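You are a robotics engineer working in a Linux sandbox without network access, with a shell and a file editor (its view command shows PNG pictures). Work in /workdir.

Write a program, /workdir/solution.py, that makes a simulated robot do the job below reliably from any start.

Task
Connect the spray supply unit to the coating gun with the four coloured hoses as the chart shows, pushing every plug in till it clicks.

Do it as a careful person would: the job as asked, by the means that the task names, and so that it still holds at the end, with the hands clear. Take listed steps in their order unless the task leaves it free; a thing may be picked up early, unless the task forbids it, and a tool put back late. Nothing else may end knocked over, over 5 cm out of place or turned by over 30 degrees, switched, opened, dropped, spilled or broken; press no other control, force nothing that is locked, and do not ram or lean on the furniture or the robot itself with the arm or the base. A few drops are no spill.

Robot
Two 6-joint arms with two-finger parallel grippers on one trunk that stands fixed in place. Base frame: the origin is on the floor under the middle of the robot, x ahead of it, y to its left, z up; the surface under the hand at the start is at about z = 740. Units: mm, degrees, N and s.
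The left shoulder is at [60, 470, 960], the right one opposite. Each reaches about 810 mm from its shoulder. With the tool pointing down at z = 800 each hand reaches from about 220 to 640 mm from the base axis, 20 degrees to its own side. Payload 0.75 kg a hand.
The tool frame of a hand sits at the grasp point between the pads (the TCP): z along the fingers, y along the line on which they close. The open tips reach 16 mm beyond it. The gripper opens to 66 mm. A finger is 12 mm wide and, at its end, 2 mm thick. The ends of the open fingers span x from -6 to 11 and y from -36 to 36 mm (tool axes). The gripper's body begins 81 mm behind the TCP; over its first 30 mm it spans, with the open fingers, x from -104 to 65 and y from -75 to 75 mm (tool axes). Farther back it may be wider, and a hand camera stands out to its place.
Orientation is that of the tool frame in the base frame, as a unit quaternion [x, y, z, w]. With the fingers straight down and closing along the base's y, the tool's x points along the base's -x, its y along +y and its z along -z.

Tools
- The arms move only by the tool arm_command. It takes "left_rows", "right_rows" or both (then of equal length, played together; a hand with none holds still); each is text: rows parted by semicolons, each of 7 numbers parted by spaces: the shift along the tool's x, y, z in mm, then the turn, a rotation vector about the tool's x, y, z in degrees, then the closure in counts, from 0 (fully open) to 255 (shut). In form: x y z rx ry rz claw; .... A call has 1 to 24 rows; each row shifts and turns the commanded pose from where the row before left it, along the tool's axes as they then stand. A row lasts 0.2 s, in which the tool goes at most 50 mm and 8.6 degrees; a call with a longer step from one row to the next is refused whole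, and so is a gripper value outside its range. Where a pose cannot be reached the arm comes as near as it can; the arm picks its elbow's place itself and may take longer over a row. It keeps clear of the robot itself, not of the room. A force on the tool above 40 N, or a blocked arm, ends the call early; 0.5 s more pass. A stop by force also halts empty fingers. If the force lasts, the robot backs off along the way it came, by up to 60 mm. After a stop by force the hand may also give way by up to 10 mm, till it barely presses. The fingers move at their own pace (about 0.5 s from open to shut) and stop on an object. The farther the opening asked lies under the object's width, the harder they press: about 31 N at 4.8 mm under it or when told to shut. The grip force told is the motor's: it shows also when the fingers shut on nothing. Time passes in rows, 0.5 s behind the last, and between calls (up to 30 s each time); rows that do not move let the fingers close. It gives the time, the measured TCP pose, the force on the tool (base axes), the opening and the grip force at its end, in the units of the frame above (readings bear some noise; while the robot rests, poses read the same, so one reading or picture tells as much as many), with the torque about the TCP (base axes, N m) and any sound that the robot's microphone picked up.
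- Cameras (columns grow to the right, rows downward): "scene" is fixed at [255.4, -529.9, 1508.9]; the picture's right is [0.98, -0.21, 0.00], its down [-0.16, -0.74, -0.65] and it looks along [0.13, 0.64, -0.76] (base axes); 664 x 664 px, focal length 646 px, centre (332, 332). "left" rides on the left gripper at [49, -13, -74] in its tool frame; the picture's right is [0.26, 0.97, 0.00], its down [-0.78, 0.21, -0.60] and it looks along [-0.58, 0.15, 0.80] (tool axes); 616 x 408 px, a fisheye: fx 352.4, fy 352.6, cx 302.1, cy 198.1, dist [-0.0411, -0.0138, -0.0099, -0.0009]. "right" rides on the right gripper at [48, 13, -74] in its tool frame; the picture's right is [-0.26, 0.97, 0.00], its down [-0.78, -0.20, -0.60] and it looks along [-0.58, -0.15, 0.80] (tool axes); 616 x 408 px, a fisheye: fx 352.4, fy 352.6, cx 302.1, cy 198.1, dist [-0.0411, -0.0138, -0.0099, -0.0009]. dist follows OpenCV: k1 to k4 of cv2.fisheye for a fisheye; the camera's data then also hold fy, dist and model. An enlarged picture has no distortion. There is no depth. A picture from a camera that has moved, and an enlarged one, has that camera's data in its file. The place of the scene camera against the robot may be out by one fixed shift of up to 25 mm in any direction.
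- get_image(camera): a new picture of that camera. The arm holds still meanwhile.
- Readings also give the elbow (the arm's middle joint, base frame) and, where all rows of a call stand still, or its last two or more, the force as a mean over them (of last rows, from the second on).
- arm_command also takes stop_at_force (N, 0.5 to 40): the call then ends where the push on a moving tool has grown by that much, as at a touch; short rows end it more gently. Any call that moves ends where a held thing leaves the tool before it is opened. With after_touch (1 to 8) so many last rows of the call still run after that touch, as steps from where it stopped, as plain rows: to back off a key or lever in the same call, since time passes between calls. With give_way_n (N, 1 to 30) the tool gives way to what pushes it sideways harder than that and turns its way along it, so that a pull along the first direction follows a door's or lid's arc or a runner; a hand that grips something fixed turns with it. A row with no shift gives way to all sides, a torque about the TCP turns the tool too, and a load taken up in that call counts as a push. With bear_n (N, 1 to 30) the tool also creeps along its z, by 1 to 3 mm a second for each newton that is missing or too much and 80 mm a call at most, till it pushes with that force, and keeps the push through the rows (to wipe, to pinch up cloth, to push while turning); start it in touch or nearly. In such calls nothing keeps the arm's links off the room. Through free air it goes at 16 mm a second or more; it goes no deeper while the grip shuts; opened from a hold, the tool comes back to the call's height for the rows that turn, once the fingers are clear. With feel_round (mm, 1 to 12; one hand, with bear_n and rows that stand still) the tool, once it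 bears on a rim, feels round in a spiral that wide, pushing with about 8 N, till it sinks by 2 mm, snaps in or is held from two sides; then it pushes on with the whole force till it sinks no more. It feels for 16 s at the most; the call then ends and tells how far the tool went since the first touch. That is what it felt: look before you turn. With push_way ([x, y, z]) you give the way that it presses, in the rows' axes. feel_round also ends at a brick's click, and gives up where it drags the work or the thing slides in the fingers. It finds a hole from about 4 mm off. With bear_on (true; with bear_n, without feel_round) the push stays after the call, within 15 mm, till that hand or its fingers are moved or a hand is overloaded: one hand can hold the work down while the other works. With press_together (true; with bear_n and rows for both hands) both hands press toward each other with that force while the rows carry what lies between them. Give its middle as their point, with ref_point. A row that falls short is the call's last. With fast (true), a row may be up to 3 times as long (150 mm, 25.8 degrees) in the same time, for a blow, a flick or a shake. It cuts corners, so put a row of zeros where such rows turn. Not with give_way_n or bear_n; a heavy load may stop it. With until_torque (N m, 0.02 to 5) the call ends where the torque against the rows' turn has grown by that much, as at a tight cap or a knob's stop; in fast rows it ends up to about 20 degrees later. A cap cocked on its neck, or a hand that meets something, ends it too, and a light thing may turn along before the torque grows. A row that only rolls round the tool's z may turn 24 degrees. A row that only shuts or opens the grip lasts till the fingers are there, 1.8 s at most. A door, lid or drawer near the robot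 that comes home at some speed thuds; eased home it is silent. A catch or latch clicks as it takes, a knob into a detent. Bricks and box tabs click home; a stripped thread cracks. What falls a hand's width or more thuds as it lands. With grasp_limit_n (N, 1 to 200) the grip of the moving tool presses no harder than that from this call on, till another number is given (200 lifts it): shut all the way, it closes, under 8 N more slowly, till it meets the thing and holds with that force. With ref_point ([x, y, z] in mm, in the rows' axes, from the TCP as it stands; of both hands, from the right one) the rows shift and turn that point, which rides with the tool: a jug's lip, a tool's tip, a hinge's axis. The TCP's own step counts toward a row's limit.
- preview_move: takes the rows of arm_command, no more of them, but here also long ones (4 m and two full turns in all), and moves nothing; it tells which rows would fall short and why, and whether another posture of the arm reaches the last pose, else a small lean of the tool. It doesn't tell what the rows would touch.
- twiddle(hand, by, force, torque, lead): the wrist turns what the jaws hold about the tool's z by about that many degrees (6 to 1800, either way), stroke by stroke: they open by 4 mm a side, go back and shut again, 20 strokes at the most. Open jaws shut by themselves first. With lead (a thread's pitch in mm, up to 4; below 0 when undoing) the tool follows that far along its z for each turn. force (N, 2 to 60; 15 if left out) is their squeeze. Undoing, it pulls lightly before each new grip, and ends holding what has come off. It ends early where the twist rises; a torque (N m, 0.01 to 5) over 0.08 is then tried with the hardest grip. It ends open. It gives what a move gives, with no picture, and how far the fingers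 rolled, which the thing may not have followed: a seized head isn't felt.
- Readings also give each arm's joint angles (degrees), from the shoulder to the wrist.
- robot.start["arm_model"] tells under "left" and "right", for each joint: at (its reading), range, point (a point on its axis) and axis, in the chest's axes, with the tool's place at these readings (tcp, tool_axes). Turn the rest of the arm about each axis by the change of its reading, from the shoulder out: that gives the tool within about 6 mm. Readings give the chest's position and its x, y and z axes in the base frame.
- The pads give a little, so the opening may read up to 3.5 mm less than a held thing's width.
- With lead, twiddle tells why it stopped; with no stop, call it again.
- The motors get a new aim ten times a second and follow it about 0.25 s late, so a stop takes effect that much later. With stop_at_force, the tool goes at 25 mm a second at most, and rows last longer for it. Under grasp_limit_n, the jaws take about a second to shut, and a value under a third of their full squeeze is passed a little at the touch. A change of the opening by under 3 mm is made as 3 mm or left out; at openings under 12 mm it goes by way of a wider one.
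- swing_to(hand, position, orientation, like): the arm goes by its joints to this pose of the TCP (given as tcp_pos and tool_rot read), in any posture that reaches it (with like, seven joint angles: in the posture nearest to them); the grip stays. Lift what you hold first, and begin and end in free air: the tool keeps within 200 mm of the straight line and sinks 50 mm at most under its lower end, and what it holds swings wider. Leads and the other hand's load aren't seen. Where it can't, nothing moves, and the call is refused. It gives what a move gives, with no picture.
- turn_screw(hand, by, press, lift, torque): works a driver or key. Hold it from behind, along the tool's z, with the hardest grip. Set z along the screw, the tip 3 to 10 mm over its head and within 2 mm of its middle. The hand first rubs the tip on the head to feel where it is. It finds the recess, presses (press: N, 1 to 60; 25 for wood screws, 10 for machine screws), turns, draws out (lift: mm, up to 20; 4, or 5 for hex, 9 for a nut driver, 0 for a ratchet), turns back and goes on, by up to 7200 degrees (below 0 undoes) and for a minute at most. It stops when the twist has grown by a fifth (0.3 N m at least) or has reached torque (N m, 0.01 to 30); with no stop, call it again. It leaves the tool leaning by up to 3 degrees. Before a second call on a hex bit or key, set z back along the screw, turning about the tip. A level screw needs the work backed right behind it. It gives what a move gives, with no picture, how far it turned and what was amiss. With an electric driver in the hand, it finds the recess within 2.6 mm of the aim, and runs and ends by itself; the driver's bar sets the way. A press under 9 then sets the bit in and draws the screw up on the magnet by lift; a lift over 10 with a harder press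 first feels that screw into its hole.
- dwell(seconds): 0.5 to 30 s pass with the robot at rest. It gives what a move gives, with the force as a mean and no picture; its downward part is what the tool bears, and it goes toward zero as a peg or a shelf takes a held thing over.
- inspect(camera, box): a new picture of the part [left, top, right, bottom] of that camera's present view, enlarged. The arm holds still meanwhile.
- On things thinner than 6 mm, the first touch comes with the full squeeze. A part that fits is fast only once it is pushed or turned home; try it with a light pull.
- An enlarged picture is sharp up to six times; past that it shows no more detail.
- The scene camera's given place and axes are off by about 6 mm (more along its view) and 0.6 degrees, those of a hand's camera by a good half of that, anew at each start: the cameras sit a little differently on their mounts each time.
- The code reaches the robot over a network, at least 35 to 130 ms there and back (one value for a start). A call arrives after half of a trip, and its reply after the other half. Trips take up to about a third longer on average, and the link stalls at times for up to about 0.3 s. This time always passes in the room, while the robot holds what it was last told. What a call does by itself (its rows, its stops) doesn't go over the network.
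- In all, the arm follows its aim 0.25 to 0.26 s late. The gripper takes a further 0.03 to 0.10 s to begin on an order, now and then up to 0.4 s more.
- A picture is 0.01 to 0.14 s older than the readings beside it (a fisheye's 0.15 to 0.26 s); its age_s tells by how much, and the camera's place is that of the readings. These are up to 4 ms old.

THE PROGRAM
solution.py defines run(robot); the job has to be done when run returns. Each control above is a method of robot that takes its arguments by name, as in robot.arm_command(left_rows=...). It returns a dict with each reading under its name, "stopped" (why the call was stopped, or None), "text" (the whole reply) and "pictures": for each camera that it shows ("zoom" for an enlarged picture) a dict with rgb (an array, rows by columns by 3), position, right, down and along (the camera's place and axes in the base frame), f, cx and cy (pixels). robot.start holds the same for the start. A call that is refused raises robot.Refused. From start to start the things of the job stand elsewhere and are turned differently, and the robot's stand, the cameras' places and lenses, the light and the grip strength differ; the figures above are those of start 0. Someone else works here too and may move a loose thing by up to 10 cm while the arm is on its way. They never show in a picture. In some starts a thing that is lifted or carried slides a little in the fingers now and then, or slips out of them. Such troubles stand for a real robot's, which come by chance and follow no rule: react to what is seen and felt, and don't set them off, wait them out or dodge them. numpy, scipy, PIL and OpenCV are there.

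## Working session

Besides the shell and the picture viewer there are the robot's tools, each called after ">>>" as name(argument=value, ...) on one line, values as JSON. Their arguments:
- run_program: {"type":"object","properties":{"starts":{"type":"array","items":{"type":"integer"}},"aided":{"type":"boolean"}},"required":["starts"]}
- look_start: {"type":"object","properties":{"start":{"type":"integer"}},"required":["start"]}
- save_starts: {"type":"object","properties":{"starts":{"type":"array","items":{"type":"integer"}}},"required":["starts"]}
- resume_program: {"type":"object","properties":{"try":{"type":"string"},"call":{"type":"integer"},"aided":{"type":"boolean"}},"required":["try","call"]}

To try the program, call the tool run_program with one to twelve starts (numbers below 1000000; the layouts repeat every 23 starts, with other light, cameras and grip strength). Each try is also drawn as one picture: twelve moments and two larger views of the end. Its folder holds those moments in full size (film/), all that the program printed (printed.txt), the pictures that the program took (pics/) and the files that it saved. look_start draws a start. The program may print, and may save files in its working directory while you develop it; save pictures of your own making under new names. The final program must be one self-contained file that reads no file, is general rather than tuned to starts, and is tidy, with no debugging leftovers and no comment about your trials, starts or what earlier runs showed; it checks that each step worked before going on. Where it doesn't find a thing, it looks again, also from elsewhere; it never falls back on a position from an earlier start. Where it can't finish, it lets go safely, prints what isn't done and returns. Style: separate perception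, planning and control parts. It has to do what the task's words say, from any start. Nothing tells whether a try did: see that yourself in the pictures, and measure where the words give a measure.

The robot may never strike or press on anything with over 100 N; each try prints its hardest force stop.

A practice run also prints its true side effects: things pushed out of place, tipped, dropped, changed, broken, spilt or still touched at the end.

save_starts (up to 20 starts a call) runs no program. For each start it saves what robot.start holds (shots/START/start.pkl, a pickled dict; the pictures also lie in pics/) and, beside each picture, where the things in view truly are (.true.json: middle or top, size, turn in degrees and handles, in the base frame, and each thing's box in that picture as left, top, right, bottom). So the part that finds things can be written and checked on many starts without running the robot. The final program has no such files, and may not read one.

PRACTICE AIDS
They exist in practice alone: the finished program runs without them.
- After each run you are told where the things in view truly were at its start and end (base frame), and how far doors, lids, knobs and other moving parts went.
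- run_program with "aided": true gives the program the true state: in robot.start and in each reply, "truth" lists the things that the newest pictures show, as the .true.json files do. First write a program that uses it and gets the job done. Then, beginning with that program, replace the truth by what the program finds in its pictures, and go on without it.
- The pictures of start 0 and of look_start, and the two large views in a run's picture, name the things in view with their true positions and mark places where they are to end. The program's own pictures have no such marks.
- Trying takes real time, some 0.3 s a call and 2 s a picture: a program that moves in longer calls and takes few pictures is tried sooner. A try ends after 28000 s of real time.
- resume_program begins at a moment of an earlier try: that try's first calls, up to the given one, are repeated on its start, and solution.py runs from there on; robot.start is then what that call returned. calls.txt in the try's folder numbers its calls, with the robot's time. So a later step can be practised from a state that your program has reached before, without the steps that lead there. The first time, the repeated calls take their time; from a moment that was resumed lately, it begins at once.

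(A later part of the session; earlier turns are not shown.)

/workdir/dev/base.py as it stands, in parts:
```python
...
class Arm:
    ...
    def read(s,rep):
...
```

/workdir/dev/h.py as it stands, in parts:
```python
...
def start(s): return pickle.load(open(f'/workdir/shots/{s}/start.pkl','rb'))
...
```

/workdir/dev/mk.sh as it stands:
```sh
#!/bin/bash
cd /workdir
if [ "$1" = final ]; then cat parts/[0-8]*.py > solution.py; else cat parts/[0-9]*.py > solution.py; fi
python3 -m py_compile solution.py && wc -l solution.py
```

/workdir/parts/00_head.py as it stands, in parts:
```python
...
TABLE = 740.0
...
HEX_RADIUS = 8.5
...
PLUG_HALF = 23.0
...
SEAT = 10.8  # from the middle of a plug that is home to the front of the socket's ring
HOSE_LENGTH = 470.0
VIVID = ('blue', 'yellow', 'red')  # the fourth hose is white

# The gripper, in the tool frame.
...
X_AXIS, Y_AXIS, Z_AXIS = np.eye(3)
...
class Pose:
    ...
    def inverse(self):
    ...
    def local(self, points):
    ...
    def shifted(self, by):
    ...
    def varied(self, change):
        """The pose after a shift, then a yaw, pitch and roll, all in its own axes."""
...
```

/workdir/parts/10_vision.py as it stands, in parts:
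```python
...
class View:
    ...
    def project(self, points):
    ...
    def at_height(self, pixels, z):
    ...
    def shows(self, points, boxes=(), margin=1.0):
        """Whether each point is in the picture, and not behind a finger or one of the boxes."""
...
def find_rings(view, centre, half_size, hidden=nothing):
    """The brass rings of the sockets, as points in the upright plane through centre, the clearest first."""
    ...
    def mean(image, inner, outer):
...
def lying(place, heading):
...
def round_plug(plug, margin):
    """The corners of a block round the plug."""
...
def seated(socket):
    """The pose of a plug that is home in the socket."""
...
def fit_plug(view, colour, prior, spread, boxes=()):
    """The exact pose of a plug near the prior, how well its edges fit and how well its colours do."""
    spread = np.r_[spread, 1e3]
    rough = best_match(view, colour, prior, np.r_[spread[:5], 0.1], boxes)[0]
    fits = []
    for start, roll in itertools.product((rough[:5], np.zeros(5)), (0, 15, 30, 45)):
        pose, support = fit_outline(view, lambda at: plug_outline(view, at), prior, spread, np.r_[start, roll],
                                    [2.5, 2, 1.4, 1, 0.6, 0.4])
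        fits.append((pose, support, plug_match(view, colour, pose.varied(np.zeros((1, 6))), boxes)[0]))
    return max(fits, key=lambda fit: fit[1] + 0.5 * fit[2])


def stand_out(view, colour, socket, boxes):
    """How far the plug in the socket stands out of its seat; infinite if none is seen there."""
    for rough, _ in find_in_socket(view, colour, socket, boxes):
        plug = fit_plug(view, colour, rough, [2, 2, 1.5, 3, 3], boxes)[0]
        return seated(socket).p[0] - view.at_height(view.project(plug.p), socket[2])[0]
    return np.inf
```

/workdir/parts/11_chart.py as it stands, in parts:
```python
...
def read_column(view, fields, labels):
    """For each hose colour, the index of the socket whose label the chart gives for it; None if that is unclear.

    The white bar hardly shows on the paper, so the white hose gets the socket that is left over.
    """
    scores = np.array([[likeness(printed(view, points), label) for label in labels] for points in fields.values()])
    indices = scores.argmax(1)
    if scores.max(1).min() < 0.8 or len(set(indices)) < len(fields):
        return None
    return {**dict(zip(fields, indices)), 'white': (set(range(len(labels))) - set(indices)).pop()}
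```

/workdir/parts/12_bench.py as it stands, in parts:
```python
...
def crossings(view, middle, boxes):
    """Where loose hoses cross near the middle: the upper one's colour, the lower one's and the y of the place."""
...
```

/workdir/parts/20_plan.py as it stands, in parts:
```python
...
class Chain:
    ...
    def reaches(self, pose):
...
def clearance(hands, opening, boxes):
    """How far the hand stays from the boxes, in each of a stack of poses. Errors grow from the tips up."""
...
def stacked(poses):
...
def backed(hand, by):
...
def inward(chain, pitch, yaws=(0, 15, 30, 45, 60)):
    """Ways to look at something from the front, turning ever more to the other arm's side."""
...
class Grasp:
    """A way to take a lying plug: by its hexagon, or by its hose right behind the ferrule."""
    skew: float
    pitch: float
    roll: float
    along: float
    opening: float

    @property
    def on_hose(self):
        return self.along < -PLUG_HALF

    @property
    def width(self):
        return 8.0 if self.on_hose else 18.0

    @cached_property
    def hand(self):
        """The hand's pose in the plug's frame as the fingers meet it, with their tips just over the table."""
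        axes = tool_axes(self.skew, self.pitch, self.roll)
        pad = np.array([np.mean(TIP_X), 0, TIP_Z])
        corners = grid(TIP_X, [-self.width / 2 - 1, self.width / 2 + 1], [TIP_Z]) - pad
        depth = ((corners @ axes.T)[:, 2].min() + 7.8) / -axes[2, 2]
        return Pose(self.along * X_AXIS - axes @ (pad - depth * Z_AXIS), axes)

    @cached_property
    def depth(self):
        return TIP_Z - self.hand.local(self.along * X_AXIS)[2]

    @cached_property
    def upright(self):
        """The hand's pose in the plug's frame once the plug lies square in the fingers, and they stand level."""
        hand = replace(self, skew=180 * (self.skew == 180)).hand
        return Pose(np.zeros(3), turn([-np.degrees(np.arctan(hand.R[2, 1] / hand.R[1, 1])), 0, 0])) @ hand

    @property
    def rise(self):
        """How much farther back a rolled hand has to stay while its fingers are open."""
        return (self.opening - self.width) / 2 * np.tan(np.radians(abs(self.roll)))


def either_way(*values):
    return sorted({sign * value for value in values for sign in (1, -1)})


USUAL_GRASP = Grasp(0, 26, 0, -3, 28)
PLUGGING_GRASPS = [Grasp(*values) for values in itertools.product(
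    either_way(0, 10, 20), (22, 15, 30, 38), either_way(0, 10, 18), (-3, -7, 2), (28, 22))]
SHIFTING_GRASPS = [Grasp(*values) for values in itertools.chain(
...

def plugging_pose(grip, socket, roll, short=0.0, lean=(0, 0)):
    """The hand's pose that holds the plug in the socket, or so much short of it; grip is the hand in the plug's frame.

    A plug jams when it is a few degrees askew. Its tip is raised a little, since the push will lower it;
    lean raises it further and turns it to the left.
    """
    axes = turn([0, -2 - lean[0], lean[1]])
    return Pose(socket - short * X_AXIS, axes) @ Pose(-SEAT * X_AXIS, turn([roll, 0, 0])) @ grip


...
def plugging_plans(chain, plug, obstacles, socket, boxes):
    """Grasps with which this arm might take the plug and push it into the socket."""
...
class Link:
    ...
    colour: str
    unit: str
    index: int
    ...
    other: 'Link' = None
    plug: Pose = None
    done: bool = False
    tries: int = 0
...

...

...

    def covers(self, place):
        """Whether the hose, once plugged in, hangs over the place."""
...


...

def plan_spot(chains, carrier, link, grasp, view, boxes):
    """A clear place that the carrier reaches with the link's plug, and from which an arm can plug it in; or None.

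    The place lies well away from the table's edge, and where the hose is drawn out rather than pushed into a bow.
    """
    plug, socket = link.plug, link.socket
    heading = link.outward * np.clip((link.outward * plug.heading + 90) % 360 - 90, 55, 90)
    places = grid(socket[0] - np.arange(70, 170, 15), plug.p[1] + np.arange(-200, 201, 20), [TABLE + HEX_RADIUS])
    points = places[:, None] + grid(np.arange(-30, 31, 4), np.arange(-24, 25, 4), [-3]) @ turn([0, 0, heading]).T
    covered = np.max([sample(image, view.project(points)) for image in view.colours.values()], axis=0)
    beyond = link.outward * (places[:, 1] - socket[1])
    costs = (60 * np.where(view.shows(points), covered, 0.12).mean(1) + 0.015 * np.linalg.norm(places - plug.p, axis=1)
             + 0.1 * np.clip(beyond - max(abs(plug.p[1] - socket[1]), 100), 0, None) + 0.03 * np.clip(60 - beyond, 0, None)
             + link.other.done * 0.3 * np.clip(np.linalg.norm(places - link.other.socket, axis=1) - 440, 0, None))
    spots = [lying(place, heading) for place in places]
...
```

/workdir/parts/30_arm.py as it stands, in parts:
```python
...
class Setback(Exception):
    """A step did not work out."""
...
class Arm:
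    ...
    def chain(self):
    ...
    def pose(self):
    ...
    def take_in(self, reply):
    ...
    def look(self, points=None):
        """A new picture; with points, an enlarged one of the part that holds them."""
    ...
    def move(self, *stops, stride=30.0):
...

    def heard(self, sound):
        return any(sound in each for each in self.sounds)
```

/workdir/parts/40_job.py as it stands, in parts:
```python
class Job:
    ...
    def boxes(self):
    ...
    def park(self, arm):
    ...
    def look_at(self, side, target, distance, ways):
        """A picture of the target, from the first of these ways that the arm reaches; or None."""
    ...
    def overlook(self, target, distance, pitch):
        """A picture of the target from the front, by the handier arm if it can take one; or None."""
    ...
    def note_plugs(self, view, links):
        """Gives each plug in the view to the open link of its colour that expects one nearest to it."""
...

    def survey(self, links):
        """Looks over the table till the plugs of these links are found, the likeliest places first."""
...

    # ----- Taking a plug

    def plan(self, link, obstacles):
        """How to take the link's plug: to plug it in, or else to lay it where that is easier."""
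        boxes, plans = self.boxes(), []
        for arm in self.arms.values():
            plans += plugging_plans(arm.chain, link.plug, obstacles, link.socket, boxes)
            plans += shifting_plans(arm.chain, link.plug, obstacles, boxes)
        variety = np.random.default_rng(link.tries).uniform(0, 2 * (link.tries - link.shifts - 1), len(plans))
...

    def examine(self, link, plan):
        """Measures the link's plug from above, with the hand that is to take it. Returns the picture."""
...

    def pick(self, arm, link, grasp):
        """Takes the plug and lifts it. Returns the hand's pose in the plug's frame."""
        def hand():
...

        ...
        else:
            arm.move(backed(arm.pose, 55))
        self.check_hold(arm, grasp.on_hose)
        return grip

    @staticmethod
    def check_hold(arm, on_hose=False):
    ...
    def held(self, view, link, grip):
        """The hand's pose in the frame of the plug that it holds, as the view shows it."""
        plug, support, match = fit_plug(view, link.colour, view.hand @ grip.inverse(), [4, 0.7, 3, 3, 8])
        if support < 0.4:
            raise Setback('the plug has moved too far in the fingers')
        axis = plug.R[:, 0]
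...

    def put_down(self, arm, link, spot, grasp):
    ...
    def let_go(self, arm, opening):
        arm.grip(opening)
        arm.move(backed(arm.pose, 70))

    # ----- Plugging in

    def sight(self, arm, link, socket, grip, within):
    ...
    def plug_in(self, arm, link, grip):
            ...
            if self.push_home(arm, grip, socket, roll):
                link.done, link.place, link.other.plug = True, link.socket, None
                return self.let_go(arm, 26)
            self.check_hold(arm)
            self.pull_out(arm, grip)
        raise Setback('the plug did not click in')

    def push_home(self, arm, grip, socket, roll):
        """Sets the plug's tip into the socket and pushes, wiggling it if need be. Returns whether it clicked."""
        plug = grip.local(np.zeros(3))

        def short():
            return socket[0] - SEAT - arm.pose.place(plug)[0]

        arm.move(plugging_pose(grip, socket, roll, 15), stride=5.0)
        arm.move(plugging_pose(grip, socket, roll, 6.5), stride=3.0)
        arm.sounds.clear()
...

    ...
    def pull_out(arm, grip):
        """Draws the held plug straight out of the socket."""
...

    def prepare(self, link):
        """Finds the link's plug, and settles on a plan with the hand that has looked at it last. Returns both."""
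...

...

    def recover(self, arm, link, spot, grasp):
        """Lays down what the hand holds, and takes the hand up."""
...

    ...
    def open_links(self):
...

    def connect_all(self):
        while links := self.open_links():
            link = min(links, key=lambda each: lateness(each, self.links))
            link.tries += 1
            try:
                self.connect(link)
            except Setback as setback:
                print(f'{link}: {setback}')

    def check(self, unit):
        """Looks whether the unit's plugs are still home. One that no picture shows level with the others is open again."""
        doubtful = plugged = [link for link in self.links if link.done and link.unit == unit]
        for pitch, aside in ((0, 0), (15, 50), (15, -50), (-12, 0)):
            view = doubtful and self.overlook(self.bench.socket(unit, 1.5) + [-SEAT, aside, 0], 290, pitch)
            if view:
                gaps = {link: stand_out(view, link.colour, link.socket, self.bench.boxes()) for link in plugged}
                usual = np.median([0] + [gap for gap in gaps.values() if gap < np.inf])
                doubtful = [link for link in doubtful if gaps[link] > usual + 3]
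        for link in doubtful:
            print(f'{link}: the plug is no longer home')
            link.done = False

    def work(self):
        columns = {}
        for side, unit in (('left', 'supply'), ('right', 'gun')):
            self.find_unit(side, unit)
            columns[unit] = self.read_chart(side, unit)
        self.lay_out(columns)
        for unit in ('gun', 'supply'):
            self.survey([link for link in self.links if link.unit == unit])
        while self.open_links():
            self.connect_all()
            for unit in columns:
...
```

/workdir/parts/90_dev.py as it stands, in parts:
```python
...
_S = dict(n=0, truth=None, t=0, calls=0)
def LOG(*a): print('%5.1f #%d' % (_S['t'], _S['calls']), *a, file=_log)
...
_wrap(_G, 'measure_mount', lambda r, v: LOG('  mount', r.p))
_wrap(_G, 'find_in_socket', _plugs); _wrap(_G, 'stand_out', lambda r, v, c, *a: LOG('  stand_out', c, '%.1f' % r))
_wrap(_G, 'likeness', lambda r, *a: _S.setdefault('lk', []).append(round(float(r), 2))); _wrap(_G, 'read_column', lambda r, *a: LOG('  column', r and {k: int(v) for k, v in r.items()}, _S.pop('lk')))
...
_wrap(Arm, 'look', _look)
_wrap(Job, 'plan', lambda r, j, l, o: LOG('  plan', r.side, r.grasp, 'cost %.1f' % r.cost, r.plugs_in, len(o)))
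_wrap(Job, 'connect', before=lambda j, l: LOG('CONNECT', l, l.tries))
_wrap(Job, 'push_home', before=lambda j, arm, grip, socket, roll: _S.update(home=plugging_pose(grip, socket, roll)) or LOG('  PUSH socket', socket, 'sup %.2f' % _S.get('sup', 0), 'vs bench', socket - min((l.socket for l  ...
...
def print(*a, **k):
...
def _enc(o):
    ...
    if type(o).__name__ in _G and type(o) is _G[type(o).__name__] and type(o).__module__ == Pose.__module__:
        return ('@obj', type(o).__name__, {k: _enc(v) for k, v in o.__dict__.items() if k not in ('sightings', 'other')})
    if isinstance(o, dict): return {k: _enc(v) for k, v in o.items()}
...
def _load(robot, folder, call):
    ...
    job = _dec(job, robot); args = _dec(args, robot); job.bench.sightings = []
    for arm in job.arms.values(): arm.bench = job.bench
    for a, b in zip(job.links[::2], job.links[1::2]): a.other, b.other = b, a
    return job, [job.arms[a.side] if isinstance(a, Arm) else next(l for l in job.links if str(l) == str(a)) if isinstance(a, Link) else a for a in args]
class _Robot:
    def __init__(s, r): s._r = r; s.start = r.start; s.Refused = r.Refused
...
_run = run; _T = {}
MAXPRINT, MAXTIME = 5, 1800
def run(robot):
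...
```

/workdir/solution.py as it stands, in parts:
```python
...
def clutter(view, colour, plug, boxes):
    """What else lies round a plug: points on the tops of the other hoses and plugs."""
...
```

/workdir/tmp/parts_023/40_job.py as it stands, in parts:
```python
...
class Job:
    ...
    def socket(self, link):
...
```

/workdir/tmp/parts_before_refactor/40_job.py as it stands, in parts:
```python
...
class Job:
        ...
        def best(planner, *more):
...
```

```bash
cd /workdir; cp -r parts tmp/parts_027; cat > dev/ed.py <<'E'
def sub(path, old, new):
    p='/workdir/parts/'+path; s=open(p).read()
    assert s.count(old)==1, (path, s.count(old), old[:60])
    open(p,'w').write(s.replace(old,new))
def between(path, start, end, new):
    p='/workdir/parts/'+path; s=open(p).read()
    assert s.count(start)==1, (path, s.count(start), start[:60])
    a=s.index(start); b=s.index(end,a+len(start)) if end else len(s)
    open(p,'w').write(s[:a]+new+s[b:])
E
cd dev; python3 - <<'E'
from ed import *
sub('00_head.py',"HOSE_LENGTH = 470.0\n","HOSE_LENGTH = 470.0\nHOSE_REACH = 390.0  # along the table, from a socket to the loose end of its hose\n")
sub('11_chart.py',"""    indices = scores.argmax(1)
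    if scores.max(1).min() < 0.8 or len(set(indices)) < len(fields):""","""    indices, (second, best) = scores.argmax(1), np.sort(scores).T[-2:]
    if best.min() < 0.72 or (best - second).min() < 0.1 or len(set(indices)) < len(fields):""")
between('10_vision.py','def stand_out(',None,'''def stand_out(view, colour, socket, boxes):
    """How far the plug in the socket stands out of its seat: infinite if the socket is empty, NaN if that is unclear."""
    fits = [fit_plug(view, colour, seated(socket - out * X_AXIS), [2.5, 2.5, 2, 2, 2], boxes) for out in (0, 4, 8)]
    plug, support, _ = max(fits, key=lambda fit: fit[1])
    if support > 0.45:
        return seated(socket).p[0] - view.at_height(view.project(plug.p), socket[2])[0]
    return np.inf if len(find_rings(view, socket, (20, 20))) else np.nan
''')
# planning
sub('20_plan.py','''def plugging_pose(''','''def slide_free(plug, grasp, obstacles):
    """The shift along its axis that takes a plug from under a hose that lies across it, before it is lifted."""
    level = lying(plug.p, plug.heading)
    along, across, _ = level.local(obstacles).T
    for slide, low, high in ((-35, grasp.along + 8, 45), (45, grasp.along - 40, grasp.along + 8)):
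        sides = np.sign(across[(low < along) & (along < high) & (np.abs(np.abs(across) - 15) < 7)])
        if min((sides > 0).sum(), (sides < 0).sum()) > 5:
            return slide * level.R[:, 0]
    return np.zeros(3)


def plugging_pose(''')
sub('20_plan.py',"""    plug: Pose = None
""","""    under: set = field(default_factory=set)  # the links whose hoses lie across this end's way
    plug: Pose = None
""")
between('20_plan.py','    def covers(self, place):','def plan_spot(','''    @property
    def exposed(self):
        """Whether the plug lies so far out that it may be pushed off the table, or too close to the robot."""
        return self.place[0] < max(self.socket[0] - 190, 262)

    @property
    def rest(self):
        """Where the plug comes to lie when the other end of its hose is plugged in first."""
        return np.array([self.place[0], self.other.socket[1] + self.outward * HOSE_REACH, TABLE + HEX_RADIUS])

    def beyond(self, places):
        """How far outward of the socket the places lie."""
        return self.outward * (places[..., 1] - self.socket[1])

    def covers(self, place):
        """Whether the hose, once plugged in, hangs over the place."""
        angles = np.radians(np.arange(0, 91, 10))
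        bow = self.socket[:2] - np.c_[36 + 165 * np.sin(angles), self.outward * 130 * (1 - np.cos(angles))]
        return np.linalg.norm(bow - place[:2], axis=1).min() < 45


def urgency(link):
    """Hoses near the table's edge go first, before others can sweep them off it, and are finished at once."""
    return 300 - link.place[0] if link.other.done else -min(link.place[0], link.other.place[0])


def awkwardness(link, links):
    """A cost for beginning a hose with this end. The other end is better pulled along than pushed, and left in the open."""
    far = link.other
    pushed = far.beyond(far.rest) - far.beyond(far.place)
    covered = sum(each.covers(place) for each in links if each.done for place in (link.place, far.rest))
    return (80 if far.exposed else 0.5 * max(pushed, 0)) + 0.15 * max(-pushed, 0) + 120 * covered + 0.3 * link.place[0]


def lateness(link, links):
    """The link with the least lateness goes next. An end that is lifted from under a loose hose would drag that along."""
    cost = -max(urgency(each) for each in links if not each.done and (each is link or link in each.under))
    cost += 1000 * any(not each.done for each in link.under) + 150 * max(link.tries - link.shifts - 1, 0)
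    return cost + 0.01 * awkwardness(link, links)


''')
sub('20_plan.py','def plan_spot(chains, carrier, link, grasp, view, boxes):','def plan_spot(chains, carrier, link, grasp, least, view, boxes):')
sub('20_plan.py',"""    The place lies well away from the table's edge, and where the hose is drawn out rather than pushed into a bow.
""","""    The place lies well away from the table's edge, and if possible at least so far beyond the socket.
""")
sub('20_plan.py','np.arange(-200, 201, 20)','np.arange(-220, 221, 20)')
between('20_plan.py','    beyond = link.outward * (places','             + link.other.done','''    beyond = link.beyond(places)
    costs = (60 * np.where(view.shows(points), covered, 0.12).mean(1) + 0.015 * np.linalg.norm(places - plug.p, axis=1)
             + 0.1 * np.clip(beyond - max(link.beyond(plug.p), least + 40), 0, None) + 0.05 * np.clip(least - beyond, 0, None)
             + 0.06 * np.clip(socket[0] - 130 - places[:, 0], 0, None)
''')
# arm
sub('30_arm.py','''    def heard(self''','''    def anchor(self):
        """Gives the robot the present command as an absolute pose, since a hard contact may have changed its own."""
        with suppress(self.robot.Refused):
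            self.take_in(self.robot.swing_to(hand=self.side, position=self.command.p.tolist(),
                                             orientation=Rotation.from_matrix(self.command.R).as_quat().tolist(),
                                             like=np.insert(self.joints, 2, 0).tolist()))

    def heard(self''')
# job
J='40_job.py'
between(J,'    def survey(self, links):','    # ----- Taking a plug','''    def table_targets(self, beyond):
        """Places along the table in front of the units, up to so far beyond the middles of their rows of sockets."""
        (face, left), (_, right) = self.bench.middles['supply'], self.bench.middles['gun']
        return [np.array([face - 110, y, TABLE]) for y in np.arange(right - beyond, left + beyond, 115)]

    def overview(self):
        """Looks along the hoses, for their plugs and for which hose lies across which."""
        for target in self.table_targets(160):
            view = self.overlook(target, 330, -18)
            if view is not None:
                self.note_plugs(view, [link for link in self.links if link.plug is None])
                for upper, lower, y in crossings(view, target, self.boxes()):
                    for link, top in itertools.product(self.links, repeat=2):
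                        if (top.colour, link.colour, top.unit) == (upper, lower, link.unit) and link.beyond(y * Y_AXIS) > -60:
                            link.under.add(top)

    def survey(self, links):
        """Looks over the table till the plugs of these links are found, the likeliest places first."""
        for pitch, beyond in ((-18, 275), (0, 335)):
            targets = self.table_targets(beyond)
            while targets and (missing := [link for link in links if link.plug is None]):
                target = targets.pop(np.argmin([min(abs(link.place[1] - y) for link in missing) for _, y, _ in targets]))
                view = self.overlook(target, 330, pitch)
                if view is not None:
                    self.note_plugs(view, missing)

''')
sub(J,'''    def plan(self, link, obstacles):
        """How to take the link's plug: to plug it in, or else to lay it where that is easier."""''','''    def plan(self, link, obstacles, only_shift):
        """How to take the link's plug: to plug it in, or else to lay it in a better place."""''')
sub(J,"            plans += plugging_plans(arm.chain, link.plug, obstacles, link.socket, boxes)\n","            plans += [] if only_shift else plugging_plans(arm.chain, link.plug, obstacles, link.socket, boxes)\n")
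sub(J,'''    def pick(self, arm, link, grasp):
        """Takes the plug and lifts it. Returns the hand's pose in the plug's frame."""''','''    def pick(self, arm, link, grasp, slide):
        """Takes the plug, slides it free and lifts it. Returns the hand's pose in the plug's frame."""''')
sub(J,'''        else:
            arm.move(backed(arm.pose, 55))
        self.check_hold(arm, grasp.on_hose)
''','''        else:
            free = arm.pose.shifted(slide + 8 * Z_AXIS)
            if slide.any() and clearance(stacked([free]), grasp.width, self.boxes()) > 4 and arm.chain.reaches(free):
                arm.move(arm.pose.shifted(8 * Z_AXIS), free, stride=10.0)
            arm.move(backed(arm.pose, 55))
            arm.anchor()
        self.check_hold(arm, grasp.on_hose)
''')
sub(J,'''        plug, support, match = fit_plug(view, link.colour, view.hand @ grip.inverse(), [4, 0.7, 3, 3, 8])
        if support < 0.4:
''','''        fits = []
        for pitch in (0, 15, -15, 30, -30):
            prior = (view.hand @ grip.inverse()).varied([0, 0, 0, 0, pitch, 0])
            fits.append(fit_plug(view, link.colour, prior, [4, 0.7, 3, 3, 8]))
            if fits[-1][1] > 0.56:
                break
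        plug, support, _ = max(fits, key=lambda fit: fit[1] + 0.2 * fit[2])
        if support < 0.42:
''')
sub(J,'''        arm.move(backed(arm.pose, 70))

''','''        arm.move(backed(arm.pose, 70))
        arm.anchor()

''')
sub(J,'''                link.done, link.place, link.other.plug = True, link.socket, None
                return self.let_go(arm, 26)
            self.check_hold(arm)
            self.pull_out(arm, grip)
''','''                link.done, link.place = True, link.socket
                return self.let_go(arm, 26)
            self.check_hold(arm)
            self.pull_out(arm, grip)
            arm.move(plugging_pose(grip, socket, roll, 45))
            arm.anchor()
''')
sub(J,'''        plug = grip.local(np.zeros(3))

        def short():''','''        plug, socket = grip.local(np.zeros(3)), socket + 0.8 * Z_AXIS  # the hand sinks as it goes in

        def short():''')
sub(J,'''        arm.move(plugging_pose(grip, socket, roll, 15), stride=5.0)
''','''        for run_up in (15, 38, 38):
            arm.move(*(plugging_pose(grip, socket, roll, by) for by in dict.fromkeys((run_up, 15))), stride=5.0)
            if np.linalg.norm((arm.pose.place(plug) - socket)[1:]) < 2.2:
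                break
''')
between(J,'    def prepare(self, link):','    def recover(','''    def prepare(self, link, only_shift):
        """Finds the link's plug, and settles on a plan with the hand that has looked at it last.

        Returns the plan, that hand's picture and what lies round the plug.
        """
        self.survey([link])
        if link.plug is None:
            raise Setback('the plug was not found')
        plan = self.plan(link, np.zeros((0, 3)), only_shift)
        for _ in range(3):
            side, view = plan.side, self.examine(link, plan)
            obstacles = clutter(view, link.colour, link.plug, self.boxes())
            plan = self.plan(link, obstacles, only_shift)
            if plan.side == side:
                return plan, view, obstacles
        raise Setback('neither hand can take the plug')

    def connect(self, link, only_shift):
        """Takes the link's plug, and plugs it in or lays it in a better place.

        With only_shift, that is where it can rest while the other end of its hose is plugged in.
        """
        plan, view, obstacles = self.prepare(link, only_shift)
        arm, least = self.arms[plan.side], max(link.beyond(link.rest), link.beyond(link.place)) - 20 if only_shift else 60
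        if not plan.plugs_in:
            link.shifts += 1
            table = link.socket * [1, 1, 0] + [-110, link.outward * max(least, link.beyond(link.place)), TABLE]
            view = self.look_at(plan.side, table, 330, inward(arm.chain, -18)) or view
        spot = plan_spot(self.bench.chains.values(), arm.chain, link, plan.grasp, least, view, self.boxes())
        if spot is None and not plan.plugs_in:
            link.handicaps[plan.side] += 3
            raise Setback('there is no better place for the plug')
        spot = spot or lying([*link.place[:2], TABLE + HEX_RADIUS], link.plug.heading)
        try:
            grip = self.pick(arm, link, plan.grasp, slide_free(link.plug, plan.grasp, obstacles))
            if plan.plugs_in:
                self.plug_in(arm, link, grip)
            else:
                self.put_down(arm, link, spot, plan.grasp)
                link.plug = spot
        except Setback:
            self.recover(arm, link, spot, plan.grasp)
            raise
        finally:
            link.drag_other()

''')
sub('20_plan.py','''    def covers(self, place):''','''    def drag_other(self):
        """Notes that this end has been moved, and the other one with it."""
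        if not self.other.done:
            place = self.other.place * [1, 0, 1] + (self.place[1] - self.outward * (HOSE_LENGTH + 2 * PLUG_HALF)) * Y_AXIS
            self.other.plug, self.other.place = None, self.other.rest if self.done else place

    def covers(self, place):''')
between(J,'    def connect_all(self):','    def work(self):','''    def connect_all(self):
        while links := self.open_links():
            link = min(links, key=lambda each: lateness(each, self.links))
            only_shift = link.other in links and link.other.exposed and link.other.tries < 3
            link = link.other if only_shift else link
            link.tries += 1
            try:
                self.connect(link, only_shift)
                if link.done and link.other.done:
                    for each in self.open_links():
                        each.plug = None
                    self.survey(self.open_links())
            except Setback as setback:
                print(f'{link}: {setback}')

    def check(self, unit):
        """Looks whether the unit's plugs are still home. One that two pictures show standing out is open again."""
        plugged = [link for link in self.links if link.done and link.unit == unit]
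        doubts = dict.fromkeys(plugged, 0)
        for pitch, aside in ((0, 0), (10, 50), (10, -50), (-10, 0)):
            view = doubts and self.overlook(self.bench.socket(unit, 1.5) + [-SEAT, aside, 0], 270, pitch)
            if view:
                arm = next(arm for side, arm in self.arms.items() if side not in self.parked)
                gaps = {link: stand_out(arm.look(round_plug(seated(link.socket), 14)), link.colour, link.socket,
                                        self.bench.boxes()) for link in plugged}
                limit = np.median([gap for gap in gaps.values() if np.isfinite(gap)] or [0]) + 2.5
                doubts = {link: count + (gaps[link] > limit) for link, count in doubts.items() if not gaps[link] <= limit}
        for link in (link for link, count in doubts.items() if count >= 2):
            print(f'{link}: the plug is no longer home')
            link.done, link.plug = False, None

''')
sub(J,'''        for unit in ('gun', 'supply'):
            self.survey([link for link in self.links if link.unit == unit])
''','''        self.overview()
        self.survey(self.links)
''')
sub(J,'''    for arm in job.arms.values():
        job.park(arm)
''','''    for arm in job.arms.values():
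        with suppress(Setback):
            job.park(arm)
''')
D='90_dev.py'
sub(D,"lambda r, j, l, o: LOG('  plan'","lambda r, j, l, o, *a: LOG('  plan'")
sub(D,"before=lambda j, l: LOG('CONNECT', l, l.tries))","before=lambda j, l, s: LOG('CONNECT', l, l.tries, 'PRESHIFT' * s))\n_wrap(_G, 'crossings', lambda r, *a: LOG('  crossings', r))\n_wrap(_G, 'slide_free', lambda r, *a: r.any() and LOG('  SLIDE', r))\n_wrap(Arm, 'anchor', before=lambda arm: _S.update(before=arm.read.p), after=lambda r, arm: np.linalg.norm(arm.read.p - _S['before']) > 2 and LOG('  anchor moved', arm.read.p - _S['before']))")
sub(D,"if k not in ('sightings', 'other')})","if k not in ('sightings', 'other', 'under')})")
sub(D,"    for a, b in zip(job.links[::2], job.links[1::2]): a.other, b.other = b, a\n","    for a, b in zip(job.links[::2], job.links[1::2]): a.other, b.other, a.under, b.under = b, a, set(), set()\n")
sub(D,"lambda r, v, c, *a: LOG('  stand_out', c, '%.1f' % r))","lambda r, v, c, s, *a: LOG('  stand_out', c, '%.1f' % r))")
sub(D,"MAXPRINT, MAXTIME = 5, 1800","MAXPRINT, MAXTIME = 6, 2300")
E
cd ..; dev/mk.sh; python3 -m pyflakes solution.py 2>/dev/null | head; grep -n "Refused" parts/*.py | head
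```

```text
1909 solution.py
parts/30_arm.py:176:        with suppress(self.robot.Refused):
parts/90_dev.py:131:    def __init__(s, r): s._r = r; s.start = r.start; s.Refused = r.Refused
```

```bash
cd /workdir; sed -i 's/self.table_targets(160)/self.table_targets(175)/' parts/40_job.py; dev/mk.sh
```

```text
1909 solution.py
```

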